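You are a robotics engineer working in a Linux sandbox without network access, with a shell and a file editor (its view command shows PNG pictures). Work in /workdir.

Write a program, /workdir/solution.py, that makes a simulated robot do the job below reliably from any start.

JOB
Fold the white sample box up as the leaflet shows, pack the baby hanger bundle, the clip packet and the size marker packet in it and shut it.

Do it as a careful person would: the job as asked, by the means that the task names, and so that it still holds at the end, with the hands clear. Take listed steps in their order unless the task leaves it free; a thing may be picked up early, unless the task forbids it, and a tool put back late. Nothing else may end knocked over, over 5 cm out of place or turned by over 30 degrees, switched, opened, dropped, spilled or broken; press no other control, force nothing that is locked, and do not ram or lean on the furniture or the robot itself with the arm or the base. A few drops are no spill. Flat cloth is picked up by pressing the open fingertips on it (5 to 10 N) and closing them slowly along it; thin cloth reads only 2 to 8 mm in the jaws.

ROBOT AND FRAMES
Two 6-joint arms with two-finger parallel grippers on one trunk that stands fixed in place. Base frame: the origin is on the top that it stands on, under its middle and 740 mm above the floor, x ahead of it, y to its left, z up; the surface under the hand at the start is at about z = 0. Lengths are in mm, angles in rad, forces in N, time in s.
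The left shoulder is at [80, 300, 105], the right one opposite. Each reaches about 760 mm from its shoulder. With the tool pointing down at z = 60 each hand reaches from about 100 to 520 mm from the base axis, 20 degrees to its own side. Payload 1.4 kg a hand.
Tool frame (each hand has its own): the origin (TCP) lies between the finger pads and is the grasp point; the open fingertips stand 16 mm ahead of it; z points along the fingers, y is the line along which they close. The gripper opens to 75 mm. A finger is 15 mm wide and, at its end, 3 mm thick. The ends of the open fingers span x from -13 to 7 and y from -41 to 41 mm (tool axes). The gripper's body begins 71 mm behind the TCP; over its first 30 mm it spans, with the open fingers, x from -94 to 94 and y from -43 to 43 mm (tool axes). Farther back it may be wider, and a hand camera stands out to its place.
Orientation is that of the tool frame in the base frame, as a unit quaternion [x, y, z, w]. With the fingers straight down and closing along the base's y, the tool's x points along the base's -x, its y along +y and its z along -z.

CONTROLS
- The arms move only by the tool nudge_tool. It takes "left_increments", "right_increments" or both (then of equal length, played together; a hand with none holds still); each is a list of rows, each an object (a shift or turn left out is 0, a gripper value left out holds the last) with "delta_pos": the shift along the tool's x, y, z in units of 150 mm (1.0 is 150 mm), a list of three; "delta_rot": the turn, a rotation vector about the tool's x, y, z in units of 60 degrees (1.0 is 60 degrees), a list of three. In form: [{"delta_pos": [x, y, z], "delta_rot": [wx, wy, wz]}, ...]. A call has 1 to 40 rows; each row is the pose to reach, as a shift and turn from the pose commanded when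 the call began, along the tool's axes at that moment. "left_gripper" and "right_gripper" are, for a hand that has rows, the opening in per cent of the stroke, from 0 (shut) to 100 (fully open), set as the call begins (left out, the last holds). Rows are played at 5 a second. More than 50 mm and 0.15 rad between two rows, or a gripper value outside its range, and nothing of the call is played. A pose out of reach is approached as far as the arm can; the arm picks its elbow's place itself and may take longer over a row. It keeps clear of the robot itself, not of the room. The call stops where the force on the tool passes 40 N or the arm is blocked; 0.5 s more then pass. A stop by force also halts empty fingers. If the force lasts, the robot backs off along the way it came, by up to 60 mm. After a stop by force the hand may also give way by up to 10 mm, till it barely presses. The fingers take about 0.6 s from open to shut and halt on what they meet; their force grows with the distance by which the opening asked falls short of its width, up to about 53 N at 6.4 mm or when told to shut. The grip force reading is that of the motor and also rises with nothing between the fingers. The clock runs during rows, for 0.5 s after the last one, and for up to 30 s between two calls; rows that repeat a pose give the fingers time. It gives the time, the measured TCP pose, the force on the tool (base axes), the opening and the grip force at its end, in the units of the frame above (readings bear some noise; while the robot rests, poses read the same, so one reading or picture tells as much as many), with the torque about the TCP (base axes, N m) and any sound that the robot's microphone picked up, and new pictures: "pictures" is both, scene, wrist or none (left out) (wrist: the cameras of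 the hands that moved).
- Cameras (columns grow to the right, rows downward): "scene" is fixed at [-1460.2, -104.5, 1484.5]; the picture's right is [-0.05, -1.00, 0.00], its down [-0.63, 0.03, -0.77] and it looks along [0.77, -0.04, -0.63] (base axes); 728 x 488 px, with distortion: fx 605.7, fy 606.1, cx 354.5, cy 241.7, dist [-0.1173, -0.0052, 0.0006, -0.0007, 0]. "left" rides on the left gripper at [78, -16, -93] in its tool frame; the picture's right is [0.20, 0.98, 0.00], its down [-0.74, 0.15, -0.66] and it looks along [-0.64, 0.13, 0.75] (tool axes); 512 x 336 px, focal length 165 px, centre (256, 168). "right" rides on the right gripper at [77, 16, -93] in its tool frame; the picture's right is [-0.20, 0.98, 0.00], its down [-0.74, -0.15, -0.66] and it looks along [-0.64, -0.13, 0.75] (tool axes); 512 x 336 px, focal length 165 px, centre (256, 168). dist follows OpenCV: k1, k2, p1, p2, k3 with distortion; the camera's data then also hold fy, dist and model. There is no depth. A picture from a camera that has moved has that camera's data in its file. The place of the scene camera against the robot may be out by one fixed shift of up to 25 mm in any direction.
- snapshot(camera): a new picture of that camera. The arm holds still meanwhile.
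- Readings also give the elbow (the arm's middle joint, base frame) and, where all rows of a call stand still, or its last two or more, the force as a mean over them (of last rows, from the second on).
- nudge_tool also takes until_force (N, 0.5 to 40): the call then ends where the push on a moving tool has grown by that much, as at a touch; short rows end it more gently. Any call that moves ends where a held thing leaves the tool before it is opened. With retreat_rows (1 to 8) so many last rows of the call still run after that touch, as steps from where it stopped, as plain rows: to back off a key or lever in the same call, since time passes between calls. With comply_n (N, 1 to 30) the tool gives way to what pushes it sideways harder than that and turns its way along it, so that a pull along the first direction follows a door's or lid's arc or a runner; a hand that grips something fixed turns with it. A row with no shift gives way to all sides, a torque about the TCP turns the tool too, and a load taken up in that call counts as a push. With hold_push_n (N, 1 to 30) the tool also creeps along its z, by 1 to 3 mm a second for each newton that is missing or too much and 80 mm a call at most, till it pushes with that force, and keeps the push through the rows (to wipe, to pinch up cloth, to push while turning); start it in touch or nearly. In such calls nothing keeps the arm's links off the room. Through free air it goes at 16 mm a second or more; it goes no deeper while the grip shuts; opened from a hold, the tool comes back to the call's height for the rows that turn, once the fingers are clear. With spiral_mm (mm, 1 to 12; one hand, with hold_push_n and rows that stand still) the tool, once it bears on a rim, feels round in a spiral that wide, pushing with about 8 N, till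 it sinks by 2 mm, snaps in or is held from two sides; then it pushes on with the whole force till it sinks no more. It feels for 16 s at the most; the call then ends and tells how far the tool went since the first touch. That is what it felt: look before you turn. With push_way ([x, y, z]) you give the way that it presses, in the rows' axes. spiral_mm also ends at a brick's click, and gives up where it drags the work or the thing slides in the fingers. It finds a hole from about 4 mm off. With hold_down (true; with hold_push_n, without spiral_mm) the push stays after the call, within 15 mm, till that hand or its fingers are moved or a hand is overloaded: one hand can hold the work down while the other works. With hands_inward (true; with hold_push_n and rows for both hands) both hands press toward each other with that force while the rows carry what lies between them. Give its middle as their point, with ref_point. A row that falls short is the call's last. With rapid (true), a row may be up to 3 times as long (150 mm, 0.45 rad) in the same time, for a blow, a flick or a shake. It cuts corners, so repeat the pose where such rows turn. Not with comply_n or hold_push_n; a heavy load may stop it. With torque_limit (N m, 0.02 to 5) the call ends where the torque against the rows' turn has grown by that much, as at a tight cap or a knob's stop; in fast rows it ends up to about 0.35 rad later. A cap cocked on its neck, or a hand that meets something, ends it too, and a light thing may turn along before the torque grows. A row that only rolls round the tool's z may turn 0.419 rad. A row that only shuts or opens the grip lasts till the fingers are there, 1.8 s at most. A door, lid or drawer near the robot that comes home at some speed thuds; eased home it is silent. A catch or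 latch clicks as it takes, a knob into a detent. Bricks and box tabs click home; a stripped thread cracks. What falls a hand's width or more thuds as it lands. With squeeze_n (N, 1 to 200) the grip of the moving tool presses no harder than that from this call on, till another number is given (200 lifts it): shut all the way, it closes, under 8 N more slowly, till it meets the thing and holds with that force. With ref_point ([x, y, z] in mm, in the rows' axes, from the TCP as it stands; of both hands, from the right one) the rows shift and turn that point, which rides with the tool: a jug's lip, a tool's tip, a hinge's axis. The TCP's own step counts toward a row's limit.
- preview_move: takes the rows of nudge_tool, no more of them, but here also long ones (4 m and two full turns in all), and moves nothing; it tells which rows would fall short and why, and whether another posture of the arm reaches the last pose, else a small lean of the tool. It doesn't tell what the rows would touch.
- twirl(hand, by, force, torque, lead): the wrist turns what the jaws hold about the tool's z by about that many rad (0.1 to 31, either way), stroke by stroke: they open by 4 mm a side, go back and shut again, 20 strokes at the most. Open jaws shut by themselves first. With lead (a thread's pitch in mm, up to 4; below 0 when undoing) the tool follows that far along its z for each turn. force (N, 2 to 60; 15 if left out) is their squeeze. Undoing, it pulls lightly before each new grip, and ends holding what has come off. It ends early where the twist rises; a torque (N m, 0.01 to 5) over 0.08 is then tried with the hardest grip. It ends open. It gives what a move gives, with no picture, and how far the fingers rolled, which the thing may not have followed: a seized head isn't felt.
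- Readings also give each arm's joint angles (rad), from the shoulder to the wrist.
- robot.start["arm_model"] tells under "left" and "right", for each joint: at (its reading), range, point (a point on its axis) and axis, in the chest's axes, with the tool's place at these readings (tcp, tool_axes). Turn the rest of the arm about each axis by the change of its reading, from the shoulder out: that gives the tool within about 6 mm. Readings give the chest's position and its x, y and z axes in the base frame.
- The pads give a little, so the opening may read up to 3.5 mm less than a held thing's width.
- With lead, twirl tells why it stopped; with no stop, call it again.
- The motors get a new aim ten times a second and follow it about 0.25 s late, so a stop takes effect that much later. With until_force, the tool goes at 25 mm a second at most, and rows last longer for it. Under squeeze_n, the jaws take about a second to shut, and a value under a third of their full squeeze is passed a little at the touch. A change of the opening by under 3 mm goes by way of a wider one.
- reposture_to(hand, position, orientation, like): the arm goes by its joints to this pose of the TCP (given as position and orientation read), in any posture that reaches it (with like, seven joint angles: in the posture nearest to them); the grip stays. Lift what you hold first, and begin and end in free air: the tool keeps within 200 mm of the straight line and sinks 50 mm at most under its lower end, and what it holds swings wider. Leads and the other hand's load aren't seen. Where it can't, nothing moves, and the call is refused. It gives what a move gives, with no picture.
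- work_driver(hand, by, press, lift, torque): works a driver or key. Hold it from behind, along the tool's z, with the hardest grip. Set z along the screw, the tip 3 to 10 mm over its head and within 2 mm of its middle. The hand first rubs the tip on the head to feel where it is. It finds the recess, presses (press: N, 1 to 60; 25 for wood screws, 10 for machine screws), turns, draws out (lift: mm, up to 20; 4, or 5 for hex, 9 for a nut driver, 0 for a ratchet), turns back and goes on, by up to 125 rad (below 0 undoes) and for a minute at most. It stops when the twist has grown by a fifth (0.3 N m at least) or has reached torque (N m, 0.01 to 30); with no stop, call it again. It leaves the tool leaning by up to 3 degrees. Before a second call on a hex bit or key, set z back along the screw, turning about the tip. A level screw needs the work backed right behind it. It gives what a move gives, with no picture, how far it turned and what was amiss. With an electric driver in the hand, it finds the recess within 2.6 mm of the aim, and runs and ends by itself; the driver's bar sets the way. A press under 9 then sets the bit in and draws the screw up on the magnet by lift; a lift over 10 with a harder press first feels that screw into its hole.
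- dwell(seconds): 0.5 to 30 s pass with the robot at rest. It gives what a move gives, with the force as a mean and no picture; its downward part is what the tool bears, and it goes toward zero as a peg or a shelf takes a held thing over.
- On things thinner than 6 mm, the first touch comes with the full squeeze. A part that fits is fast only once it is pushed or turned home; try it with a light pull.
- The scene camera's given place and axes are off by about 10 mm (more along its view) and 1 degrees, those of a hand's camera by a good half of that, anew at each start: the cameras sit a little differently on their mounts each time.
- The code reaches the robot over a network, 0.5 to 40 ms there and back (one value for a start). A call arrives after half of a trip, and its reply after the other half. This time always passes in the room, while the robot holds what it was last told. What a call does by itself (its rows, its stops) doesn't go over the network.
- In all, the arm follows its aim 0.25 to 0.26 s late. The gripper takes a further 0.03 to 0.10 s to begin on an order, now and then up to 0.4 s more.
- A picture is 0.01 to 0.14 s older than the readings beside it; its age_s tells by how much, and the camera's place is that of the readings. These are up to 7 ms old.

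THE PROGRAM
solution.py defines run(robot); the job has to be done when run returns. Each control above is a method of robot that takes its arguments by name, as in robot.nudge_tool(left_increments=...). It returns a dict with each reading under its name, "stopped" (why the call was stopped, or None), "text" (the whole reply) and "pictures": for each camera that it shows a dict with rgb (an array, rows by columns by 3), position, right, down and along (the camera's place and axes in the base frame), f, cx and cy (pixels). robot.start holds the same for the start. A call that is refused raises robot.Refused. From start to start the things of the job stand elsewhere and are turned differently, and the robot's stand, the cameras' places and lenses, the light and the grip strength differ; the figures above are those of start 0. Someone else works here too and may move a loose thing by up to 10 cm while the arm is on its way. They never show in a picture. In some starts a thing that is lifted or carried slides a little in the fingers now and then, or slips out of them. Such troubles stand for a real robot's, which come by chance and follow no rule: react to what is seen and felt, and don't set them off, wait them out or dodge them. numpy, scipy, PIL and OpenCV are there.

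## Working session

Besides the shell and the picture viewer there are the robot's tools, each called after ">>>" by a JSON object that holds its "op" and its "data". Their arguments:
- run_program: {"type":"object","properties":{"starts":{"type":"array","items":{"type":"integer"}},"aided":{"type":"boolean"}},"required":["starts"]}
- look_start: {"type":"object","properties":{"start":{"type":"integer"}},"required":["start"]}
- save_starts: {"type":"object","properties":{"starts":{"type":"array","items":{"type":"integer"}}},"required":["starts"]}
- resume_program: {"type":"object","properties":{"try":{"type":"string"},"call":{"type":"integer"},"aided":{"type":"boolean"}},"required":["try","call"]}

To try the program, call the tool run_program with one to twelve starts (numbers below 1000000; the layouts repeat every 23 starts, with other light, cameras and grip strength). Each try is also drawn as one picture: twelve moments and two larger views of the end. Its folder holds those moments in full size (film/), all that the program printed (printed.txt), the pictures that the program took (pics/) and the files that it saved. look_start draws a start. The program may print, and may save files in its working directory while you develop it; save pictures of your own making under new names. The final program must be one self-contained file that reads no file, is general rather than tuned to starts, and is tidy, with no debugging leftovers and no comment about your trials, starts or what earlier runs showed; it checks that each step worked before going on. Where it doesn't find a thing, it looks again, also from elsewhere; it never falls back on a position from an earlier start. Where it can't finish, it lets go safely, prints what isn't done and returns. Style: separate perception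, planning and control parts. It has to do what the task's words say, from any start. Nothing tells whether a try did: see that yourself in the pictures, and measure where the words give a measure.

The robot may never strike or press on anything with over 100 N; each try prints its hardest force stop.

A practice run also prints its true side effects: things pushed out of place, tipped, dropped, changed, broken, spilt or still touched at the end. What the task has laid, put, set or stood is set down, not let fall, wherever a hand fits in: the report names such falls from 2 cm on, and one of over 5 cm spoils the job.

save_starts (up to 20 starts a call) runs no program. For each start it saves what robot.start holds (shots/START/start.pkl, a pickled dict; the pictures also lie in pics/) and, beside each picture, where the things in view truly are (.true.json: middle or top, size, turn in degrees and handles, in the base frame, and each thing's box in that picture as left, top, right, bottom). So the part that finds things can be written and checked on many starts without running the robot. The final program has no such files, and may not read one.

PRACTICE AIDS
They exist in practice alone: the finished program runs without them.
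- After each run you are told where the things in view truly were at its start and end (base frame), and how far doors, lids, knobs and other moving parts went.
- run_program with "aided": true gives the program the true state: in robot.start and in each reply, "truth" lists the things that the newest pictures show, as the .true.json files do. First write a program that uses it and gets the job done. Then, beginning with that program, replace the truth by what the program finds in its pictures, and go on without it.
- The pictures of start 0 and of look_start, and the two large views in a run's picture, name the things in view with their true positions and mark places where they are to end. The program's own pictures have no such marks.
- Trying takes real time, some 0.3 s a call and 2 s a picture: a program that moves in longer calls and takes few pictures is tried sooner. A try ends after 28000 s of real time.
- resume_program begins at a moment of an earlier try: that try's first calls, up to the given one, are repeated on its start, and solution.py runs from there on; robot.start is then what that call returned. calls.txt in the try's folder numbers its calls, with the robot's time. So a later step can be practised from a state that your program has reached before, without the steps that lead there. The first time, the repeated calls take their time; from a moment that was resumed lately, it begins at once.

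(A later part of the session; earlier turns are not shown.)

```bash
cd /workdir; cat src/c_planning.py src/d_control.py
```

```text
# ======================================================================================
# Planning: clearance and free paths
# ======================================================================================

LEAFLET_SIZE = (420.0, 193.0, 265.0)
LEAFLET_LEAN = 21.0
# Spheres (x, y, z, radius) round the gripper and round one finger, in tool axes.
BODY_SPHERES = np.array([(x, y, -88, 19) for x in (-76, -45, -14) for y in (-25, 25)]
                        + [(x, y, -77, 7) for x in (-88, -66, -44, -22, 0) for y in (-37, 37)]
                        + [(-45, 0, -115, 35), (-45, 0, -145, 35), (30, 0, -108, 20), (58, 0, -104, 20)], float)
CAMERA_SPHERE = {'left': (80, -16, -100, 24), 'right': (80, 16, -100, 24)}
FINGER_SPHERES = np.array([(2, 3, -15, 4), (-16, 3, -15, 4), (-34, 3, -15, 4), (-2, 8, -40, 8), (-28, 8, -40, 8),
                           (-54, 8, -40, 8), (-5, 12, -60, 12), (-38, 12, -60, 12), (-72, 12, -60, 12)], float)
POLE_SPHERES = np.array([(0, 0, 10, 55), (0, 0, 60, 40)] + [(-0.3 * z, 0, z, 32) for z in range(100, 600, 40)], float)
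BASE_RADIUS = 42.0
JOINT_LEVERS = np.array([400.0, 380.0, 330.0, 200.0, 160.0, 90.0])


def arm_spheres(hand, q, opening):
    """Centres and radii of spheres that cover an arm from its shoulder to near its fingertips."""
    points, axes, tool = chain(hand, q)
    fingers = FINGER_SPHERES + (0, opening / 2, 0, 0)
    on_tool = np.vstack([fingers, fingers * (1, -1, 1, 1), BODY_SPHERES, CAMERA_SPHERE[hand]])
    centres = [on_tool[:, :3] @ np.swapaxes(tool[..., :3, :3], -1, -2) + tool[..., None, :3, 3]]
    radii = [on_tool[:, 3]]
    shoulder, elbow, pitch, wrist = (points[..., k, None, :] for k in range(1, 5))
    forearm = elbow + 0.057 * (pitch - elbow) - 0.231 * np.cross(axes[..., 2, None, :], pitch - elbow)
    motor = wrist + 66 * axes[..., 4, None, :]
    for start, end, shares, radius in ((wrist, motor, (0, 0.5, 1), 38), (motor, pitch, (0.5, 1), 38),
                                       (pitch, forearm, (0.2, 0.4, 0.6, 0.8, 1), 34),
                                       (elbow, shoulder, (0, 0.2, 0.4, 0.6, 0.8), 38)):
        shares = np.array(shares, float)[:, None]
        centres.append(start * (1 - shares) + end * shares)
        radii.append(np.full(len(shares), radius))
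    return np.concatenate(centres, -2), np.concatenate(radii)


def segment_distance(points, start, end):
    way = end - start
    share = np.clip(((points - start) * way).sum(-1) / (way * way).sum(-1), 0, 1)
    return np.linalg.norm(points - start - share[..., None] * way, axis=-1)


def self_clearance(hand, q):
    """How far the hand stays outside the zone that the robot keeps free round its upper arm and base."""
    points, _, tool = chain(hand, q)
    marks = np.array([(*CAMERA_SPHERE[hand][:3], 72, 92), (-94, 0, -88, 124, 135), (0, 0, -88, 104, 115),
                      (0, 40, 0, 80, 92), (0, -40, 0, 80, 92)], float)
    places = marks[:, :3] @ np.swapaxes(tool[..., :3, :3], -1, -2) + tool[..., None, :3, 3]
    to_arm = segment_distance(places, points[..., None, 1, :], points[..., None, 2, :]) - marks[:, 3]
    to_base = segment_distance(places, ARM_BASE[hand] - 150 * Z, ARM_BASE[hand]) - marks[:, 4]
    return np.minimum(np.minimum(to_arm, to_base).min(-1), 3 * (156 - np.degrees(q[..., 2])))


def base_spheres(hand):
    return np.array([(*ARM_BASE[hand][:2], z, BASE_RADIUS) for z in (20, 60, 110)])


def block_distance(points, frame, low, high):
    local = (points - frame[:3, 3]) @ frame[:3, :3]
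    outside = np.maximum(low - local, local - high)
    return np.linalg.norm(np.maximum(outside, 0), axis=-1) + np.minimum(outside.max(-1), 0)


def sphere_distance(points, spheres):
    return (np.linalg.norm(points[..., None, :] - spheres[:, :3], axis=-1) - spheres[:, 3]).min(-1)


def leaflet_distance(points, leaflet):
    local = (points - leaflet[:3, 3]) @ leaflet[:3, :3]
    width, depth, height = LEAFLET_SIZE
    face = -(local[..., 1] + depth / 2) * cosd(LEAFLET_LEAN) + local[..., 2] * sind(LEAFLET_LEAN)
    outside = np.stack([np.abs(local[..., 0]) - width / 2, np.maximum(face, local[..., 1] - depth / 2),
                        local[..., 2] - height], -1)
    return np.linalg.norm(np.maximum(outside, 0), axis=-1) + np.minimum(outside.max(-1), 0)


def box_distance(points, box, ignore=()):
    nearest = np.full(points.shape[:-1], 1e3)
    for name, frame in box.panels().items():
        if name not in ignore:
            outline = PANELS[name].outline
            nearest = np.minimum(nearest, block_distance(points, frame, outline.min(0) - Z * CARD / 2,
                                                         outline.max(0) + Z * CARD / 2))
    return nearest


class World:
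    """What is known of the things on the table."""

    def __init__(self):
        self.box = None
        self.leaflet = None
        self.items = {}

    def clearance(self, hand, q, opening, box=None, ignore=(), other=None):
        """The least distance of an arm to all else, for one or many postures."""
        centres, radii = arm_spheres(hand, np.nan_to_num(q), opening)
        fixed = np.vstack([POLE_SPHERES, base_spheres(other_hand(hand))] + ([] if other is None else [other]))
        distance = np.minimum(centres[..., 2], sphere_distance(centres, fixed))
        if self.leaflet is not None:
            distance = np.minimum(distance, leaflet_distance(centres, self.leaflet))
        if box is not None:
            distance = np.minimum(distance, box_distance(centres, box, ignore))
        return np.minimum((distance - radii).min(-1), self_clearance(hand, np.nan_to_num(q)))

    def tip_clearance(self, hand, q, opening, box):
        tool = tool_pose(hand, q)
        tips = np.array([FINGERTIP + (0, side * (opening / 2 + 1.5), 0) for side in (-1, 1)] + [FINGERTIP])
        tips = tips @ np.swapaxes(tool[..., :3, :3], -1, -2) + tool[..., None, :3, 3]
        distance = tips[..., 2] if box is None else np.minimum(tips[..., 2], box_distance(tips, box))
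        if self.leaflet is not None:
            distance = np.minimum(distance, leaflet_distance(tips, self.leaflet))
        return distance.min(-1)


def other_hand(hand):
    return HANDS[hand == 'left']


def joint_line(hand, postures, shift_a_row=36.0, turn_a_row=7.0):
    """Rows along straight lines in joint space."""
    rows = []
    for a, b in zip(postures, postures[1:]):
        tools = tool_pose(hand, np.linspace(a, b, 7))
        steps = np.array([gap(A, B) for A, B in zip(tools, tools[1:])]).max(0) * 6
        count = int(max(steps[0] / shift_a_row, steps[1] / turn_a_row, np.degrees(np.abs(b - a).max()) / 9)) + 1
        rows += list(np.linspace(a, b, count + 1)[1:])
    return np.array(rows)


def find_path(room, start, goal, wanted=18.0):
    """Postures from start to goal between which room(postures) stays large: a roadmap that is checked lazily."""
    ends = np.array([start, goal])
    at_ends = room(ends) - 2

    def free(q):
        away = np.linalg.norm((q[:, None] - ends) * JOINT_LEVERS, axis=-1)
        return room(q) >= np.minimum((at_ends + 0.1 * away).min(1), wanted)

    def leg_free(a, b):
        return free(np.linspace(a, b, int(np.linalg.norm((b - a) * JOINT_LEVERS) / 12) + 3)).all()

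    if leg_free(start, goal):
        return [start, goal]
    random = np.random.default_rng(0)
    for count in (300, 900, 2000):
        shares = random.choice([0, 0, 0.3, 0.5, 0.7, 1, 1], (count, 1))
        spread = random.choice([20, 50, 90, 140], (count, 1)) / JOINT_LEVERS * random.normal(size=(count, 6))
        nodes = np.clip(start * (1 - shares) + goal * shares + spread, JOINT_LOW + 0.08, JOINT_HIGH - 0.08)
        nodes = np.vstack([ends, nodes[free(nodes)]])
        lengths = distance_matrix(nodes * JOINT_LEVERS, nodes * JOINT_LEVERS)
        costs, good = lengths * (1 + lengths / 400), set()
        for _ in range(count // 2):
            before = dijkstra(costs, indices=1, return_predecessors=True)[1]
            route = [0]
            while before[route[-1]] >= 0:
                route.append(before[route[-1]])
            for a, b in set(zip(route, route[1:])) - good:
                if leg_free(nodes[a], nodes[b]):
                    good.add((a, b))
                else:
                    costs[a, b] = costs[b, a] = 0
            if route[-1] != 1:
                break
            if good.issuperset(zip(route, route[1:])):
                path = [start]
                while len(route) > 1:
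                    far = next(k for k in range(len(route) - 1, 0, -1) if k == 1 or leg_free(path[-1], nodes[route[k]]))
                    route = route[far:]
                    path.append(nodes[route[0]])
                return path
    return None


def free_path(world, hand, start, goal, opening, other):
    def room(q):
        return np.minimum(world.clearance(hand, q, opening, world.box, other=other),
                          world.tip_clearance(hand, q, opening, world.box) - 5)
    path = find_path(room, start, goal)
    if path is None:
        raise Failure(f'no free path for the {hand} arm')
    return joint_line(hand, path)

# ======================================================================================
# Control
# ======================================================================================

FRICTION_BAND = np.radians([0.35, 0.9, 0.95, 0.85, 0.75, 0.75])
ROW_SHIFT, ROW_TURN, ROWS_A_SECOND, ROWS_A_CALL = 45.0, 8.0, 5, 40


class Arm:
    """One arm, commanded in true poses: joint offsets, friction and give are made up for."""

    def __init__(self, hand):
        self.hand = hand
        self.offsets = np.zeros(6)
        self.lead = np.zeros(6)
        self.give = np.zeros(6)
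        self.read = self.goal = self.command = None
        self.opening = self.force = None

    def update(self, reply):
        hand = self.hand
        read = pose(Rotation.from_quat(reply[hand + '_orientation']).as_matrix(), reply[hand + '_position'])
        self.read = joints_for(hand, read)
        self.opening = reply[hand + '_grip_width']
        self.force = np.array(reply[hand + '_ft_force'])
        if self.command is None:
            self.restart()

    def restart(self):
        """Take the present pose as the commanded one."""
        self.goal, self.command = self.read.copy(), tool_pose(self.hand, self.read)
        self.lead, self.give = np.zeros(6), np.zeros(6)

    @property
    def joints(self):
        return self.read + self.offsets

    @property
    def tool(self):
        return tool_pose(self.hand, self.joints)

    @property
    def aim(self):
        return tool_pose(self.hand, self.goal + self.offsets)

    def line(self, poses, speed=120.0, spin=35.0):
        """Joint angles, one set a row, along straight lines through the poses."""
        rows, last = [], self.aim
        for T in poses:
            distance, angle = gap(last, T)
            count = max(1, int(np.ceil(ROWS_A_SECOND * max(distance / speed, angle / spin) - 1e-6)))
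            rows += [between(last, T, (k + 1) / count) for k in range(count)]
            last = T
        path = joints_for(self.hand, rows)
        if np.isnan(path).any():
            raise Failure(f'the {self.hand} hand cannot reach where it is needed')
        return list(path)

    def commands(self, path, push):
        """Commanded poses for a joint path; push is the force (and its tool point) at its end."""
        rows, give = [], self.give
        for k, q in enumerate(path):
            wanted = np.zeros(6)
            if push is not None:
                wanted = joint_give(self.hand, q, push)
            share = min(1.0, (k + 1) / min(3, len(path)))
            self.give = wanted * share + give * (1 - share)
            self.lead = np.clip(self.lead + 3 * (q - self.offsets - self.goal), -FRICTION_BAND, FRICTION_BAND)
            self.goal = q - self.offsets
            T = tool_pose(self.hand, np.clip(self.goal + self.lead + self.give, JOINT_LOW, JOINT_HIGH))
            last = rows[-1] if rows else self.command
            distance, angle = gap(last, T)
            count = int(max(distance / ROW_SHIFT, angle / ROW_TURN)) + 1
            rows += [between(last, T, (i + 1) / count) for i in range(count)]
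        return rows


class Rig:
    """Both arms and the cameras."""

    def __init__(self, robot):
        self.robot = robot
        self.arms = {hand: Arm(hand) for hand in HANDS}
        self.take(robot.start if 'left_position' in robot.start else robot.dwell(seconds=0.5))

    def take(self, reply):
        self.reply = reply
        for arm in self.arms.values():
            arm.update(reply)
        return reply

    def play(self, hand, path, opening=None, push=None, hold=0, pictures=None, **options):
        """Run one arm along a joint path. Gives the reason if it was stopped."""
        arm = self.arms[hand]
        rows = arm.commands(path, push)
        rows += rows[-1:] * hold
        if opening is not None:
            options[hand + '_gripper'] = float(np.clip(100 * opening / STROKE, 0, 100))
        for first in range(0, len(rows), ROWS_A_CALL):
            part = rows[first:first + ROWS_A_CALL]
            steps = [inverse(arm.command) @ T for T in part]
            options[hand + '_increments'] = [
                {'delta_pos': (T[:3, 3] / 150).tolist(),
                 'delta_rot': (np.degrees(rotation_vector(T[:3, :3])) / 60).tolist()} for T in steps]
            if pictures and first + ROWS_A_CALL >= len(rows):
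                options['pictures'] = pictures
            reply = self.take(self.robot.nudge_tool(**options))
            stopped = reply['stopped']
            if stopped:
                arm.restart()
                return stopped
            arm.command = part[-1]
        return None

    def move(self, hand, poses, speed=120.0, spin=35.0, **options):
        poses = [poses] if isinstance(poses, np.ndarray) else poses
        return self.play(hand, self.arms[hand].line(poses, speed, spin), **options)

    def grip(self, hand, opening, hold=2, **options):
        arm = self.arms[hand]
        return self.play(hand, [arm.goal + arm.offsets], opening, hold=hold, **options)


    def follow(self, hand, target, force, point=FINGERTIP, ways=(X, Y, Z), limit=30.0, **options):
        """Move to a pose against a load. Gives the force that would have made the tool point arrive."""
        arm, ways = self.arms[hand], np.array(ways)
        self.move(hand, target, push=(force, point), **options)
        miss = apply(arm.aim, point) - apply(arm.tool, point)
        force = force + ways.T @ np.linalg.solve(ways @ compliance(hand, arm.joints, point) @ ways.T, ways @ miss)
        return force * min(1.0, limit / max(np.linalg.norm(force), 1e-6))
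```

```bash
cd /workdir; cat exp/lib.py
```

```text
class Style:
    def __init__(s,along,lean,flip): s.along,s.lean,s.flip=along,lean,flip
    def __repr__(s): return f'(s{s.along} l{s.lean} f{s.flip})'
    def tool(s,frame,y,z,tilt=0,opening=0):
        """inner fingertip's pad at (y,z) of a crease frame, tool tilted inward"""
        return frame@shift(s.along,y,z)@turn(X,tilt)@shift(y=opening/2)@turn(Y,s.lean)@turn(Z,180*s.flip)@DOWN@shift(*-FINGERTIP)
    def inner(s,opening): return FINGERTIP+(0,(1 if s.flip else -1)*opening/2,0)
    def holding(s,crease,angle,r,lead=0): return s.tool(crease@turn(X,angle-90),-1.5,r,lead,3)
class Job(Dbg):
    def setup(s,k=12,prev=None,at=-1):
        if prev: s.th={NM(t):t for t in pickle.load(open(f'/workdir/runs/{prev}/log.pkl','rb'))[at]['th'].values()}|s.th
        s.calib(k);s.snap('scene');s.w=World();s.see()
        if 'leaflet' in s.th: L=s.th['leaflet'];s.w.leaflet=flat_pose(*L['centre'][:2],L['yaw'])
    def resume(s,prev,call,at=None):
        L=pickle.load(open(f'/workdir/runs/{prev}/log.pkl','rb'))
        if at is None: at=max(i for i,l in enumerate(L) if l['n']==call)
        s.n=call;s.setup(int(prev.split('start')[1]),prev,at);l=L[at]
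        for h,a in s.arms.items():
            if 'arms' in l:
                for k in ('lead','give','goal','command'): setattr(a,k,l['arms'][h][k])
            else:
                m=[x for x in L[:at+1] if x['h']==h and x['tag'] not in ('left',)]
                if not m: continue
                m=m[-1];a.goal=m['goal']-a.offsets;a.command=tool_pose(h,m['qc']-a.offsets);a.give=m['qc']-m['goal']
    def see(s): s.w.box=s.box();return s.w.box
    def other(s,h):
        o=s.arms[other_hand(h)];c,r=arm_spheres(o.hand,o.joints,o.opening);return np.c_[c,r]
    def rate(s,h,keys,other=True):
        q=joints_for(h,[k[0] for k in keys]);m=joint_margin(q).min()
        if m<0: return 1000-m,m,-99,-99
        o=s.other(h) if other else None
        c=np.array([s.w.clearance(h,qq,k[1],k[2],k[3] if len(k)>3 else (),o) for qq,k in zip(q,keys)])
        qc=np.array([qq-s.arms[h].offsets+(joint_give(h,qq,k[4]) if len(k)>4 else 0) for qq,k in zip(q,keys)])
        m=joint_margin(qc);own=self_clearance(h,qc)
        cost=sum((np.maximum(0,1-v/w)**2+5*(v<0)).sum() for v,w in ((m-1,12),(own,20),(c,20)))
        s.detail=f'm{I(m)} c{I(c)} own{I(own)}';return cost,m.min(),c.min(),own.min()
    def choose(s,h,styles,keys,other=True,pen=lambda st:abs(st.lean)*.01+abs(st.along)*.002):
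        R=[(s.rate(h,keys(st),other),st) for st in styles];r,st=min(R,key=lambda a:a[0][0]+pen(a[1]))
        print('  choose',h,st,'cost %.1f margin %.0f clear %.0f own %.0f'%r)
        if r[0]>4:
            for r2,s2 in sorted(R,key=lambda a:a[0][0])[:s.__dict__.get('nshow',1)]: s.detail='';s.rate(h,keys(s2),other);print('    ',s2,s.detail)
        return st
    def travel(s,h,T,opening=None,**kw):
        a=s.arms[h];q=joints_for(h,T) if T.ndim==2 else T
        if np.abs(a.read-a.goal).max()>np.radians(2.5): print('  resync',np.degrees(a.read-a.goal));a.restart()
        s.play(h,list(free_path(s.w,h,a.goal+a.offsets,q,max(a.opening,opening or 0),s.other(h))),opening,**kw)
    def lift_flap(s,h,name,st,C,L,inset=9,tops=(66,55,55,55,55),creep=0,S=9,S2=22):
        A=s.arms[h];tip=st.inner;P=(-Z*28,tip(L))
        s.travel(h,shift(z=18)@st.tool(C,-inset,1.5,-3,75),75,squeeze_n=200)
        s.move(h,st.tool(C,-inset,1.5,-3,75),speed=50)
        for k,top in enumerate(tops):
            t0=-3 if k==0 else 1
            s.grip(h,75,push=(-Z*22,tip(75)),hold=0)
            s.move(h,st.tool(C,0,1.5,t0,L if k==0 else L*.85),opening=0,push=P,squeeze_n=S,hold=6);s.tell('pinch',h);w=A.opening+2
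            t=t0
            if k==0:
                w0=A.opening
                for t in (8,18,30): s.move(h,st.tool(C,0,1.5,t,w),spin=25,push=P,opening=w0-3.5,squeeze_n=S2);s.tell('lift',h)
                if A.opening<w0-3: raise Failure('slip')
                s.grip(h,0,push=P,squeeze_n=13,hold=0)
            while t<top and w>15:
                t=min(top,t+(35 if k==0 else 14));s.move(h,st.tool(C,0,1.5,t,w),spin=25,push=P,squeeze_n=14);s.tell('roll',h);w=A.opening+2
            if w<=15: return t
            if creep: s.wait(creep);s.tell('creep',h)
            s.grip(h,75,squeeze_n=200,hold=2)
            s.move(h,[st.tool(C,-inset+1,5,top-10,75),st.tool(C,-inset+1,5,20,75),st.tool(C,-inset+1,5,1,75),st.tool(C,-inset+1,1.5,1,75)],spin=35);s.tell('unroll',h)
        raise Failure('lift')
    def pin(s,h,points,force=20):
        b=s.w.box;base=ARM_BASE[h]
        def T(o):
            p=apply(b.place,(*o[0],3));a=np.degrees(np.arctan2(p[1]-base[1],p[0]-base[0]))
            return shift(*p)@turn(Z,a)@turn(Y,-o[1])@turn(Z,o[2])@DOWN@shift(*-FINGERTIP)
        o=s.choose(h,list(itertools.product(points,(0,15,30,45),(0,))),lambda o:[(T(o),0,b),(shift(z=30)@T(o),0,b)],pen=lambda o:o[1]*.005+points.index(o[0])*.05)
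        s.travel(h,shift(z=30)@T(o),0,squeeze_n=200);s.move(h,T(o),speed=50);s.grip(h,0,push=(-Z*force,FINGERTIP),hold=1);s.tell('pin',h)
    def fold_flap(s,h,name,over,alongs=(-55,-30,0,30,55),r=24,hold=4):
        b=s.see();C=b.crease(name);L=PANELS[name].length;ig=[name]
        keys=lambda st:[(shift(z=18)@st.tool(C,-9,1.5,-3,75),75,b,ig),(st.tool(C,-9,1.5,-3,75),75,b,ig,(-Z*22,st.inner(75))),(st.tool(C,0,1.5,66,L),L,b,ig,(-Z*22,st.inner(L))),(st.holding(C,72,r),30,b,ig),(st.holding(C,over,r,4),3,b.folded({name:over}),ig),(st.holding(C,80,L+25),20,b,ig)]
        st=s.choose(h,[Style(a,l,f) for a in alongs for l in (-30,-15,0,15,30) for f in (0,1)],keys)
        s.lift_flap(h,name,st,C,L)
        s.move(h,st.tool(C,0,1.5,32,3),spin=25,push=(-Z*15,FINGERTIP),hold=1);s.tell('deep',h)
        s.move(h,st.tool(C,0,1.5,-12,3),spin=35,push=(-Z*5,FINGERTIP));s.tell('back',h)
        C=s.see().crease(name)
        s.grip(h,30,squeeze_n=200,hold=1);s.move(h,st.holding(C,73,r),speed=60);s.tell('up',h);s.grip(h,0,hold=3);s.tell('regrip',h)
        s.move(h,[st.holding(C,t,r,4*(t-73)/(over-73)) for t in np.linspace(73,over,6)[1:]],spin=25,hold=hold,push=(-Z*3,FINGERTIP));s.tell('over',h)
        rest=.69*over-14
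        s.move(h,[st.holding(C,t,r) for t in np.linspace(over,rest,4)[1:]],spin=35);s.tell('rest',h)
        return st,C,rest
    def carry(s,h,place,speed=70):
        A=s.arms[h];b=s.see();G=inverse(b.place)@A.aim
        s.move(h,[between(b.place,place,k/4)@G for k in range(1,5)],speed=speed,spin=20,hold=1);s.tell('carried',h)
        if type(s.robot).__name__=='Fake': s.th['box'].update(centre=list(place[:3,3]),yaw=yaw_of(place))
    def let_go(s,h,by=55,opening=20):
        s.grip(h,opening,hold=1);s.move(h,s.arms[h].aim@shift(z=-by));s.tell('out',h);s.see()
def uv(u,v,yaw): return turn(Z,-43)@flat_pose(u,v,yaw+43)
def fold_ear(s,h,name,now=0,hold=10,top=148):
    b=s.see();C=b.crease(name);up=np.sign(C[2,0]);ig=[name,PANELS[name].parent]
    def T(o,ang,depth=30,twist=0):
        st=Style(up*(27-depth),o[0]*up,o[1]);r=30 if st.holding(C,ang,30)[:3,0]@b.panel(name,ang)[:3,1]<0 else 46
        return st.holding(C,ang,r,twist)
    keys=lambda o:[(T(o,now,-12,o[2]),40,b,ig),(T(o,now,30,o[2]),40,b,ig),(T(o,(now+o[2]+o[3])/2),3,b,ig),(T(o,o[3]+2),3,b,ig),(T(o,.63*o[3]-10,-12),20,b,ig)]
    o=s.choose(h,list(itertools.product((60,75,90,105,120),(0,1),(0,12,24),(top,125,110,95,80,65))),keys,pen=lambda o:abs(o[0]-90)*.02+o[2]*.02+(top-o[3])*.02+(o[3]<top))
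    s.travel(h,T(o,now,-12,o[2]),40+o[2]);s.move(h,T(o,now,30,o[2]),speed=60);s.tell('at',h);s.move(h,T(o,now+o[2]),opening=0,hold=3);s.tell('grip',h)
    s.move(h,[T(o,a) for a in np.linspace(now+o[2],o[3]+2,8)[1:]],spin=35,hold=hold if o[3]==top else 1);s.tell('over',h)
    rest=.63*o[3]-10
    s.move(h,[T(o,a) for a in np.linspace(o[3],max(rest,now+o[2]),4)[1:]],spin=35);s.grip(h,20,hold=1);s.move(h,T(o,max(rest,now+o[2]),-12));s.tell('out',h);s.see()
    return o[3]==top
Job.fold_ear=fold_ear

def prebend(s,h):
    b=s.see();C=b.crease('wall top')@shift(y=-1);L=64;ig=['inner wall','wall top'];A=s.arms[h]
    keys=lambda st:[(shift(z=18)@st.tool(C,-6,1.5,-3,75),75,b,ig),(st.tool(C,-6,1.5,-3,75),75,b,ig,(-Z*22,st.inner(75)))]+[(st.tool(C,0,1.5,t,L),L,b,ig,(-Z*22,st.inner(L))) for t in (35,45,55,62)]+[(st.holding(C,92,58),30,b,ig)]
    st=s.choose(h,[Style(a,l,f) for a in range(-40,41,10) for l in (-10,0,10) for f in (0,1)],keys)
    t=s.lift_flap(h,'inner wall',st,C,L,4,(60,60,55,55,55),6)
    s.move(h,st.tool(C,0,1.5,28,3),spin=25,push=(-Z*15,FINGERTIP),hold=15);s.tell('deep',h)
    s.move(h,st.tool(C,0,1.5,-4,3),spin=35,push=(-Z*5,FINGERTIP));s.tell('back',h)
    s.grip(h,70,squeeze_n=200,hold=1);s.move(h,st.holding(C,92,66));s.tell('out',h)
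def front_wall(s,h,r=24):
    b=s.see();ig=['inner wall','wall top','front wall'];A=s.arms[h];c0,c2,c3=[b.angles[n] for n in ig[::-1]]
    def held(st,c1,a,r=r):
        bb=b.folded({'front wall':c1});return st.holding(bb.crease('wall top'),a-c1,r+7)
    a0=c0+c2+c3;plan=[(c,a0+(142-a0)*k/5) for k,c in enumerate(np.linspace(c0,90,6)[1:],1)]
    keys=lambda st:[(held(st,c0,a0,62),50,b,ig),(held(st,c0,a0),50,b,ig)]+[(held(st,c,a),3,b,ig) for c,a in plan]+[(held(st,48,112,62),20,b,ig)]
    st=s.choose(h,[Style(a,l,f) for a in range(-40,41,10) for l in (-10,0,10) for f in (0,1)],keys)
    s.travel(h,held(st,c0,a0,62),60);s.move(h,held(st,c0,a0),speed=60);s.tell('at',h);s.grip(h,0,hold=3);s.tell('grip',h);F=np.zeros(3)
    for c,a in plan:
        F=s.follow(h,held(st,c,a),F,speed=50,spin=25,limit=6);s.tell('up',h);print('   F',b.place[:3,:3].T@F)
    s.grip(h,0,push=(F,FINGERTIP),hold=30);s.tell('held',h)
    s.move(h,[held(st,68,126),held(st,48,112)],speed=50);s.tell('rest',h);s.grip(h,24,hold=1);s.move(h,held(st,48,112,62));s.tell('out',h)
    return st
Job.prebend=prebend
def roll_over(s,h,op=50):
    b=s.see();C=b.crease('front wall');A=s.arms[h];ig=['inner wall','wall top','front wall']
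    def T(o,c1,c2,c3,d,k,off=1.5):
        P=b.folded({'front wall':c1,'wall top':c2,'inner wall':c3}).panel('inner wall');p=apply(inverse(C)@P,(0,d,-off))
        return o[0].tool(C,p[1]+3*max(0,sind(c1+c2+c3)),p[2],o[1]*k,op)
    c1,c2,c3=(b.angles['front wall'],b.angles['wall top'],b.angles['inner wall'])
    plan=[(c,c2+4*k,c3+k/2,11+k,k/5) for k,c in enumerate(np.linspace(c1,90,6)[1:],1)]+[(90,82,8,19,1),(90,94,12,22,1),(90,100,20,25,1)]
    keys=lambda o:[(T(o,c1,c2,c3,11,0,18),op,b,ig)]+[(T(o,*p),op,b,ig) for p in plan]+[(o[0].tool(C,-8.5,22,0,10),10,b,ig)]
    o=s.choose(h,[(Style(a,l,f),t) for a in (0,) for l in (-10,0,10) for f in (0,1) for t in (-15,-10,-5)],keys,pen=lambda o:abs(o[0].lean)*.02+o[1]*.1);st=o[0]
    s.travel(h,T(o,c1,c2,c3,11,0,18),op);s.tell('at',h);F=np.zeros(3)
    for p in plan:
        F=s.follow(h,T(o,*p),F,st.inner(op),speed=50,hold=1,limit=14);s.tell('push',h);print('   F',b.place[:3,:3].T@F)
    for w,z,k in ((33,42,.8),(29,33,.6),(24,24,.4),(18,18,.2),(10,16,0)):
        F=s.follow(h,st.tool(C,1.5-w,z,o[1]*k,w),F,st.inner(w),speed=25,opening=w if w>10 else 0,hold=2 if w>10 else 10,limit=16);s.tell('pinch',h);print('   F',b.place[:3,:3].T@F)
    s.grip(h,30);s.tell('open',h)
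Job.front_wall=front_wall;Job.roll_over=roll_over
def break_front(s,h,top=50,L=63):
    b=s.see();C=b.crease('front wall');ig=['inner wall','wall top','front wall'];A=s.arms[h]
    keys=lambda st:[(st.tool(C,30,70,0,75),75,b,ig),(st.tool(C,-2,6,0,75),75,b,ig),(st.tool(C,-3,1.5,0,75),75,b,ig,(-Z*22,st.inner(75)))]+[(st.tool(C,-3,1.5,t,L),L,b,ig,(-Z*22,st.inner(L))) for t in (top*.6,top*.8,top)]
    st=s.choose(h,[Style(a,l,f) for a in range(-40,41,10) for l in (-10,0,10) for f in (0,1)],keys)
    P=(-Z*22,st.inner(L))
    s.travel(h,st.tool(C,30,70,0,75),75,squeeze_n=200)
    s.move(h,[st.tool(C,28,25,0,75),st.tool(C,5,10,0,75)],speed=60,push=(b.place[:3,1]*1.5,FINGERTIP));s.tell('in',h)
    s.move(h,st.tool(C,-7,1.5,0,75),speed=40,push=(b.place[:3,1]*2,FINGERTIP));s.tell('at',h)
    s.grip(h,75,push=(-Z*22,st.inner(75)),hold=0);s.tell('press',h)
    s.move(h,st.tool(C,-3,1.5,0,L),opening=0,push=P,squeeze_n=16,hold=6);s.tell('pinch',h)
    for t in (top*.4,top*.7,top):
        s.move(h,st.tool(C,-3,1.5,t,A.opening+2),spin=25,push=P);s.tell('roll',h)
    s.wait(6);s.tell('creep',h)
    s.move(h,st.tool(C,-3,1.5,22,A.opening+2),spin=35,push=(-Z*8,st.inner(L)));s.tell('back',h)
    s.grip(h,75,squeeze_n=200,hold=2);s.move(h,[st.tool(C,5,12,10,75),st.tool(C,22,90,5,75)]);s.tell('out',h)
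Job.break_front=break_front
WALLS={'left side':3,'right side':3,'front wall':10}
def wall_tool(b,name,st,r=34):
    if name=='front wall': return st.tool(b.crease(name),-8.3,r,0,10)
    return st.holding(b.crease(name),b.angles[name],r)
def shove(s,h,place,extra=None,walls=('left side','right side'),release=True):
    b=s.see();S=[(n,Style(a,l,f)) for n in walls for a in (-55,-25,0,25,55) for l in (-45,-30,-15,0,15,30,45) for f in (0,1)]
    def keys(o):
        n,st=o;ig=[n,'inner wall','wall top','left front ear','right front ear'] if n=='front wall' else [n]
        K=[(wall_tool(b,n,st,75),30,b,ig)]+[(wall_tool(bb,n,st),30,bb,ig) for bb in (b.moved(between(b.place,place,k)) for k in (0,.5,1))]+[(wall_tool(b.moved(place),n,st,75),30,b.moved(place),ig)]
        return K+(extra(n,st,ig) if extra else [])
    n,st=s.choose(h,S,keys,pen=lambda o:abs(o[1].lean)*.01)
    s.travel(h,wall_tool(b,n,st,80),36,squeeze_n=200);s.move(h,wall_tool(b,n,st),speed=60);s.grip(h,0,hold=3);s.tell('grip',h)
    s.carry(h,place)
    if release: s.grip(h,24,hold=1);s.move(h,wall_tool(s.see(),n,st,80));s.tell('out',h);s.see()
    return n,st
Job.shove=shove
def fold_wing(s,h,name,over=162,r=34,tilt=46):
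    b=s.see();C=b.crease(name);L=PANELS[name].length;ig=[name]
    def planted(st,a,g):
        y,z=r*cosd(a)+1.5*sind(a),r*sind(a)-1.5*cosd(a);return st.tool(C,y-g*cosd(tilt),z-g*sind(tilt),tilt,g)
    G=(r*sind(over)-1.5*cosd(over)-1.5)/sind(tilt)-3
    keys=lambda st:[(shift(z=18)@st.tool(C,-9,1.5,-3,75),75,b,ig),(st.tool(C,-9,1.5,-3,75),75,b,ig,(-Z*22,st.inner(75))),(st.tool(C,0,1.5,60,L),L,b,ig,(-Z*22,st.inner(L))),(st.holding(C,72,r),30,b,ig),(planted(st,over,G),G,b,ig),(st.holding(C,90,L+25),20,b,ig)]
    st=s.choose(h,[Style(a,l,f) for a in (-25,0,25) for l in (-30,-15,0,15,30) for f in (0,1)],keys)
    s.lift_flap(h,name,st,C,L,tops=(60,55,55,55,55))
    s.move(h,st.tool(C,0,1.5,32,3),spin=25,push=(-Z*15,FINGERTIP),hold=1);s.tell('deep',h)
    s.move(h,st.tool(C,0,1.5,-12,3),spin=35,push=(-Z*5,FINGERTIP));s.tell('back',h)
    C=s.see().crease(name)
    s.grip(h,30,squeeze_n=200,hold=1);s.move(h,st.holding(C,73,r),speed=60);s.tell('up',h);s.grip(h,0,hold=3);s.tell('regrip',h)
    s.move(h,[st.holding(C,t,r) for t in np.linspace(73,90+tilt,5)[1:]],spin=25,push=(-Z*3,FINGERTIP));s.tell('over',h)
    s.move(h,planted(st,over,G),opening=G,speed=25,push=(-Z*9,FINGERTIP),hold=3);s.tell('plant',h);s.wait(6);s.tell('held',h)
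    s.move(h,[st.holding(C,t,r) for t in (135,115,95)],spin=35);s.tell('rest',h);s.grip(h,24,hold=1);s.move(h,st.holding(C,92,L+25));s.tell('out',h);s.see()
Job.fold_wing=fold_wing
def fold_tuck(s,h,name='tuck'):
    b=s.see();C=b.crease(name);L=PANELS[name].length;ig=[name]
    keys=lambda st:[(shift(z=18)@st.tool(C,-9,1.5,-3,75),75,b,ig),(st.tool(C,-9,1.5,-3,75),75,b,ig,(-Z*22,st.inner(75))),(st.tool(C,0,1.5,60,L),L,b,ig,(-Z*22,st.inner(L))),(st.holding(C,90,L+25),20,b,ig)]
    st=s.choose(h,[Style(a,l,f) for a in (-60,-30,0,30,60) for l in (-30,-15,0,15,30) for f in (0,1)],keys)
    s.lift_flap(h,name,st,C,L,tops=(60,45,35,35,35))
    s.move(h,st.tool(C,0,1.5,18,3),spin=25,push=(-Z*15,FINGERTIP),hold=1);s.tell('deep',h)
    s.move(h,st.tool(C,0,1.5,-12,3),spin=35,push=(-Z*5,FINGERTIP));s.tell('back',h)
    s.grip(h,60,squeeze_n=200,hold=1);s.move(h,st.holding(C,90,L+25));s.tell('out',h);s.see()
Job.fold_tuck=fold_tuck
def stroke(s,h,name,st,top,S=12,inset=5,P=26):
    b=s.see();C=b.crease(name);L=PANELS[name].length;A=s.arms[h];now=b.angles[name];flat=now<6
    op=min(75,L*cosd(now)+inset+(9 if flat else 14));t0=-5 if flat else -1;w=L*cosd(now)+inset
    T=lambda t,w,z=1.5:st.tool(C,-inset,z,t,w)
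    s.travel(h,shift(z=15+L*sind(now))@T(t0,op),op,squeeze_n=200);s.move(h,T(t0,op),speed=50)
    s.grip(h,op,push=(-Z*P,st.inner(op)),hold=0);push=(-Z*P,st.inner(w))
    s.move(h,[T(t0,w),T(t0,w)]+[T(t,w) for t in np.linspace(t0,3,8)],opening=0,squeeze_n=S,push=push);s.tell('pinch',h);t=3
    while t<top and A.opening>12:
        t=min(top,t+15);s.move(h,T(t,A.opening+2),spin=25,push=push);s.tell('roll',h)
    if A.opening>12: s.wait(2)
    s.move(h,T(max(t-50,0) if A.opening>12 else -12,A.opening+2),spin=35,push=(-Z*6,FINGERTIP));s.tell('back',h)
    s.grip(h,min(75,A.opening+24),squeeze_n=200,hold=2);s.move(h,st.tool(C,-inset-3,L+12,0,A.opening));s.tell('out',h)
Job.stroke=stroke
def raise_flap(s,h,name,goal,tops,alongs,extra=lambda st:[]):
    b=s.see();C=b.crease(name);L=PANELS[name].length;ig=[name]
    keys=lambda st:[(st.tool(C,-5,1.5,-5,70),70,b,ig,(-Z*22,st.inner(75))),(st.tool(C,-5,1.5,tops[0],L),L,b,ig,(-Z*22,st.inner(L))),(st.holding(C,90,L+25),20,b,ig)]+extra(st)
    st=s.choose(h,[Style(a,l,f) for a in alongs for l in (-30,-15,0,15,30) for f in (0,1)],keys)
    for k in range(4):
        now=s.see().angles[name]
        if now>=goal: return st
        s.stroke(h,name,st,tops[now>15])
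    raise Failure('flap')
Job.raise_flap=raise_flap
def fold_wing(s,h,name,over=162,r=34,tilt=46):
    b=s.see();C=b.crease(name);L=PANELS[name].length;ig=[name]
    def planted(st,a,g):
        y,z=r*cosd(a)+1.5*sind(a),r*sind(a)-1.5*cosd(a);return st.tool(C,y-g*cosd(tilt),z-g*sind(tilt),tilt,g)
    G=(r*sind(over)-1.5*cosd(over)-1.5)/sind(tilt)-3
    st=s.raise_flap(h,name,48,(60,55),(-25,0,25),lambda st:[(planted(st,over,G),G,b,ig),(st.holding(C,70,r),30,b,ig)])
    b=s.see();C=b.crease(name);now=b.angles[name];a=max(now+8,70)
    s.travel(h,st.holding(C,a,L+22),44);s.move(h,st.holding(C,a,r),speed=60);s.tell('up',h);s.grip(h,0,hold=3);s.tell('regrip',h)
    s.move(h,[st.holding(C,t,r) for t in np.linspace(a,90+tilt,5)[1:]],spin=25,push=(-Z*3,FINGERTIP));s.tell('over',h)
    s.move(h,planted(st,over,G),opening=G,speed=25,push=(-Z*9,FINGERTIP),hold=3);s.tell('plant',h);s.wait(6);s.tell('held',h)
    s.move(h,[st.holding(C,t,r) for t in (135,115,95)],spin=35);s.tell('rest',h);s.grip(h,24,hold=1);s.move(h,st.holding(C,92,L+25));s.tell('out',h);s.see()
Job.fold_wing=fold_wing
def stroke(s,h,name,st,top,S=12,inset=5,P=22):
    b=s.see();C=b.crease(name);L=PANELS[name].length;A=s.arms[h];now=b.angles[name];flat=now<6
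    op=min(75,L*cosd(now)+inset+(9 if flat else 14));t0=-2.3 if flat else 0;w=L*cosd(now)+inset
    T=lambda t,w,z=1.5:st.tool(C,-inset,z,t,w)
    s.travel(h,shift(z=15+L*sind(now))@T(t0,op),op,squeeze_n=200);s.move(h,T(t0,op),speed=50)
    for k in range(5):
        s.move(h,T(t0,op),push=(-Z*P,st.inner(op)),hold=1)
        F=C[:3,:3].T@A.force;M=C[:3,:3].T@s.reply[h+'_moment']*1000;cop=(M[0]-16*F[1])/F[2]/(op/2+1.5);print('   t0 %.1f cop %.2f Fz %.0f'%(t0,cop,F[2]))
        if not flat or -.8<cop<-.3: break
        t0+=np.clip(1.1*(cop+.55),-.8,1.2)-.3*(cop<-.8)
    push=(-Z*P,st.inner(w))
    s.move(h,T(t0,w),opening=0,squeeze_n=S,push=push,hold=4);s.tell('pinch',h);t=t0
    while t<top and A.opening>12:
        t=min(top,t+(10 if t<5 else 25));s.move(h,T(t,A.opening+2),spin=25,push=push);s.tell('roll',h)
    if A.opening>12: s.wait(2)
    s.move(h,T(max(t-50,0) if A.opening>12 else -12,A.opening+2),spin=35,push=(-Z*6,FINGERTIP));s.tell('back',h)
    s.grip(h,min(75,A.opening+24),squeeze_n=200,hold=2);s.move(h,st.tool(C,-inset-3,L+12,0,A.opening));s.tell('out',h)
Job.stroke=stroke
def stroke(s,h,name,st,top,S=20,P=23):
    b=s.see();C=b.crease(name);L=PANELS[name].length;A=s.arms[h];now=b.angles[name];flat=now<6
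    op=min(75,L*cosd(now)+(14 if flat else 20));t=-3.7 if flat else 0;w=L*cosd(now)
    T=lambda t,w,y=0,z=1.5:st.tool(C,y,z,t,w)
    s.travel(h,shift(z=15+L*sind(now))@T(t,op,-5),op,squeeze_n=200);s.move(h,T(t,op,-5),speed=50)
    for k in range(4):
        s.move(h,T(t,op,-5),push=(-Z*14,st.inner(op)),hold=1)
        F=C[:3,:3].T@A.force;M=C[:3,:3].T@s.reply[h+'_moment']*1000;cop=(M[0]-16*F[1])/F[2]/(op/2+1.5);print('   t0 %.1f cop %.2f Fz %.0f'%(t,cop,F[2]))
        if not flat or cop>-.6: break
        t-=.9
    push=(-Z*P,st.inner(w))
    if now<15:
        s.move(h,T(t,w),opening=w-5.5,squeeze_n=S,push=(-Z*14,st.inner(w)),hold=4);s.tell('pinch',h)
        s.move(h,[T(t,w)]*2+[T(2,w),T(8,w),T(20,w)],spin=25,push=push);s.tell('lift',h);t=20
    else: s.move(h,T(t,w-8),opening=0,squeeze_n=S,push=push,hold=4);s.tell('pinch',h)
    while t<top and A.opening>12:
        t=min(top,t+20);s.move(h,T(t,A.opening+2),spin=25,push=push,opening=0);s.tell('roll',h)
    if A.opening>12: s.wait(2)
    else: t=-12;s.move(h,T(t,3),spin=35,push=(-Z*6,FINGERTIP));s.tell('back',h)
    op=min(75,A.opening+24)
    s.move(h,T(t,op,-3,5),opening=op,squeeze_n=200,hold=1);s.move(h,[T(t*.7,op,-5,25),T(0,op,-8,L+12)]);s.tell('out',h)
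Job.stroke=stroke
def stroke(s,h,name,st,top,S=17,P=21):
    b=s.see();C=b.crease(name);L=PANELS[name].length;A=s.arms[h];now=b.angles[name];flat=now<6
    op=min(75,L*cosd(now)+(12 if flat else 20));t=-2.7 if flat else 0;w=L*cosd(now)
    T=lambda t,w,y=-3,z=1.5:st.tool(C,y,z,t,w);last=0
    s.travel(h,shift(z=15+L*sind(now))@T(t,op),op,squeeze_n=200);s.move(h,T(t,op),speed=50)
    for k in range(6):
        s.move(h,T(t,op),push=(-Z*P,st.inner(op)),hold=1)
        F=C[:3,:3].T@A.force;M=C[:3,:3].T@s.reply[h+'_moment']*1000;cop=(M[0]-16*F[1])/F[2]/(op/2+1.5);print('   t0 %.1f cop %.2f Fz %.0f'%(t,cop,F[2]))
        if not flat or -.7<cop<.55 or last*cop<0: break
        t+=.7*np.sign(cop);last=cop
    push=(-Z*P,st.inner(w))
    s.move(h,T(t,w+2 if now<15 else w-8),opening=0,squeeze_n=S,push=push,hold=4);s.tell('pinch',h)
    if now<15: s.move(h,[T(2,w+2),T(8,w+2),T(20,w+2)],spin=25,push=push);s.tell('lift',h);t=20
    while t<top and A.opening>12:
        t=min(top,t+20);s.move(h,T(t,A.opening+2,-1),spin=25,push=push,opening=0);s.tell('roll',h)
    if A.opening>12: s.wait(2)
    else: t=-12;s.move(h,T(t,3),spin=35,push=(-Z*6,FINGERTIP));s.tell('back',h)
    op=min(75,A.opening+24)
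    s.move(h,T(t,op,-3,5),opening=op,squeeze_n=200,hold=1);s.move(h,[T(t*.7,op,-5,25),T(0,op,-8,L+12)]);s.tell('out',h)
Job.stroke=stroke
def tilted(b,a): return Box(b.place@turn(X,-a,(0,91.5,1.5)),b.angles|{'back wall':a})
def pointing(place,p,pitch,yaw,roll):
    return pose(place[:3,:3],p)@turn(Z,yaw)@turn(X,pitch-90)@turn(Z,roll-90)@DOWN@shift(*-FINGERTIP)
def lid_state(b,a): return b.folded({'back wall':min(a,90),'lid':max(a-90,0)})
def push_lid(s):
    b=s.see();a0=b.angles['back wall'];h='left';A=s.arms[h];P=b.place
    def T(o,a,off=1.5):
        x,yaw,roll,s0,s1,p0,p1=o;k=np.clip((a-a0)/(160-a0),0,1);bb=lid_state(b,a)
        return pointing(P,apply(bb.panel('lid'),(x,np.interp(a,(a0,90),(s0,s1)),-off)),p0+(p1-p0)*k**1.5,yaw,roll)
    keys=lambda o:[(T(o,a0,22),0,b)]+[(T(o,a),0,lid_state(b,a),['lid','tuck']) for a in (a0,50,70,90,115,140,157)]
    o=s.choose(h,[(x,y,r,s0,s1,p0,p1) for x in (0,30) for y in (0,-10) for r in (-90,90) for s0,s1 in ((130,130),(110,110),(140,115)) for p0 in (0,8) for p1 in (20,30)],keys,pen=lambda o:o[0]*.005+(o[3]!=o[4])*.3)
    s.travel(h,T(o,a0,22),0,squeeze_n=200);s.tell('behind',h);F=np.zeros(3)
    def go(angles,F):
        for a in angles:
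            n=lid_state(b,a).panel('lid')[:3,2]
            F=s.follow(h,T(o,a),n*np.dot(F,n),ways=(n,),speed=90,limit=5,hold=1);s.tell(f'lid{a}',h);print('    F',P[:3,:3].T@F)
        return F
    F=go((a0+5,50,65,80,92,104,116),F);s.snap('scene')
    R=s.arms['right'];s.grip('right',30,hold=1);s.move('right',[R.aim@shift(z=-38),shift(*(-P[:3,1]*90))@R.aim@shift(z=-45)]);s.tell('away')
    F=go((128,140,150,157),F);s.snap('scene')
NOSE=np.array([7.,0,8])
def both(s,moves,hold=1):
    rows={h:s.arms[h].commands(p,push) for h,(p,push) in moves.items()};n=max(map(len,rows.values()))+hold;o={}
    for h,r in rows.items():
        r+=r[-1:]*(n-len(r));steps=[inverse(s.arms[h].command)@T for T in r]
        o[h+'_increments']=[{'delta_pos':(T[:3,3]/150).tolist(),'delta_rot':(np.degrees(rotation_vector(T[:3,:3]))/60).tolist()} for T in steps]
    s.take(s.robot.nudge_tool(**o))
    for h,r in rows.items(): s.arms[h].command=r[-1]
def best(s,h,options,keys):
    c,o,det=Plans(h,options,keys).best(s.w);print('  best',h,o,'%.1f'%c,'m',I(det[0]),'c',I(det[1]));return o
def close_a(s):
    b=s.see();a0=b.angles['back wall'];P=b.place;L,R=s.arms['left'],s.arms['right']
    ig=['front wall','inner wall','wall top','left front ear','right front ear']
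    st=best(s,'right',[Style(a,l,f) for a in (-60,-30,0,30) for l in (-45,-30,-15,0,15,30,45) for f in (0,1)],lambda st:[(wall_tool(b,'front wall',st),10,lid_state(b,a),ig) for a in (a0,60,90,118)]+[(shift(*-30*P[:3,1])@wall_tool(b,'front wall',st,72),30,lid_state(b,118),ig)])
    s.travel('right',wall_tool(b,'front wall',st,80),36,squeeze_n=200);s.move('right',wall_tool(b,'front wall',st),speed=60);s.grip('right',0,hold=5,squeeze_n=25);s.tell('grip')
    b=s.see();P=b.place
    def TL(o,a,off=1.5):
        x,yaw,roll,p0,p1=o;k=np.clip((a-a0)/(135-a0),0,1)
        return pointing(P,apply(lid_state(b,a).panel('tuck'),(x,18,-off)),p0+(p1-p0)*k,yaw,roll)
    h='left';o=best(s,h,list(itertools.product((20,35),(0,-15),(-100,-70,70,100),(15,30,45),(30,40,50))),lambda o:[(TL(o,a0,22),0,b)]+[(TL(o,a),0,lid_state(b,a)) for a in (a0,60,90,118,135)])
    s.travel(h,TL(o,a0,22),0,squeeze_n=200);s.tell('behind',h);F=np.zeros(3)
    def go(angles,F):
        for a in angles:
            n=lid_state(b,a).panel('tuck')[:3,2]
            F=s.follow(h,TL(o,a),n*np.dot(F,n),ways=(n,),speed=90,limit=5,hold=1);s.tell(f'lid{a}',h);print('    F',P[:3,:3].T@F)
        return F
    F=go((a0+5,50,65,80,92,104,112,118),F)
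    s.grip('right',30,hold=1,squeeze_n=200);s.move('right',[wall_tool(b,'front wall',st,72),shift(*(-P[:3,1]*110))@wall_tool(b,'front wall',st,72)]);s.tell('away')
    F=go((127,135),F);s.snap('scene');s.tell('a')
    if type(s.robot).__name__=='Fake': s.th['back wall']['now']=90;s.th['lid']['now']=45
def close_b(s):
    b=s.see();P=b.place;L,R=s.arms['left'],s.arms['right'];a1=b.angles['back wall']+b.angles['lid'];t0=b.angles['tuck'];h='right';Rm=P[:3,:3]
    def TR(o,a,th,tilt,off=1.5,dy=0):
        x,l,r=o[:3];return pose(Rm,apply(lid_state(b,a).folded({'tuck':th}).panel('tuck'),(x,32,-off))+Rm[:,1]*dy)@turn(X,tilt)@turn(Y,l)@turn(Z,r-90)@DOWN@shift(*-NOSE)
    o=best(s,h,list(itertools.product((-50,-35),(-30,-20,-10,0),(-30,0,30),(-10,-25),(12,))),lambda o:[(TR(o,a1,t0,o[3],20),0,lid_state(b,a1)),(TR(o,a1,t0,o[3]),0,lid_state(b,a1)),(TR(o,158,t0,0),0,lid_state(b,158)),(TR(o,158,110,o[4]),0,lid_state(b,158),['tuck','lid'],(Rm[:,1]*7,NOSE)),(TR(o,170,104,o[4]),0,lid_state(b,170),['tuck','lid'],(Rm[:,1]*7,NOSE))])
    s.travel(h,TR(o,a1,t0,o[3],22),0);s.tell('above');n=b.panel('tuck')[:3,2]
    F=s.follow(h,TR(o,a1+3,t0,o[3]),n*1.5,NOSE,ways=(n,),speed=50,limit=4,hold=1);s.tell('on')
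    s.move('left',shift(*(Z*22+Rm[:,1]*25))@L.aim);s.tell('off','left');s.w.box=lid_state(b,a1+3)
    ol=best(s,'left',list(itertools.product((-15,),(58,65),(0,),(0,))),lambda o:[(pointing(P,apply(P,(o[0],y,40)),*o[1:]),70,s.w.box) for y in (125,105)])
    SL=lambda y:pointing(P,apply(P,(ol[0],y,40)),*ol[1:])
    s.travel('left',SL(125),70);s.move('left',SL(96),speed=50,hold=1);s.tell('stop','left')
    for a in (148,158):
        n=lid_state(b,a).panel('tuck')[:3,2]
        F=s.follow(h,TR(o,a,t0,o[3]*(158-a)/23),-Z*abs(F[2]),NOSE,ways=(Z,),speed=60,limit=4,hold=1);s.tell(f'a{a}');print('    F',Rm.T@F)
    ways=np.array([Rm[:,1],Z])
    for a,th,tilt in ((158,72,4),(158,86,8),(158,100,12),(158,112,12),(158,112,12),(164,108,12),(170,104,12)):
        dy=(apply(inverse(P)@L.tool,FINGERTIP)[1]-96)
        path=R.line([TR(o,a,th,tilt,dy=dy)],40,25);path+=path[-1:]*(3-len(path))
        both(s,{'right':(path,(F,NOSE)),'left':([L.goal+L.offsets]*3,(-Rm[:,1]*max(0,F@Rm[:,1]-1),FINGERTIP))})
        dy=(apply(inverse(P)@L.tool,FINGERTIP)[1]-96);miss=apply(TR(o,a,th,tilt,dy=dy),NOSE)-apply(R.tool,NOSE)
        F=F+ways.T@np.linalg.solve(ways@compliance(h,R.joints,NOSE)@ways.T,ways@miss);s.tell(f'a{a} t{th}');print('    F',Rm.T@F,'dy %.1f'%dy)
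    s.snap('scene');s.tell('b')
```

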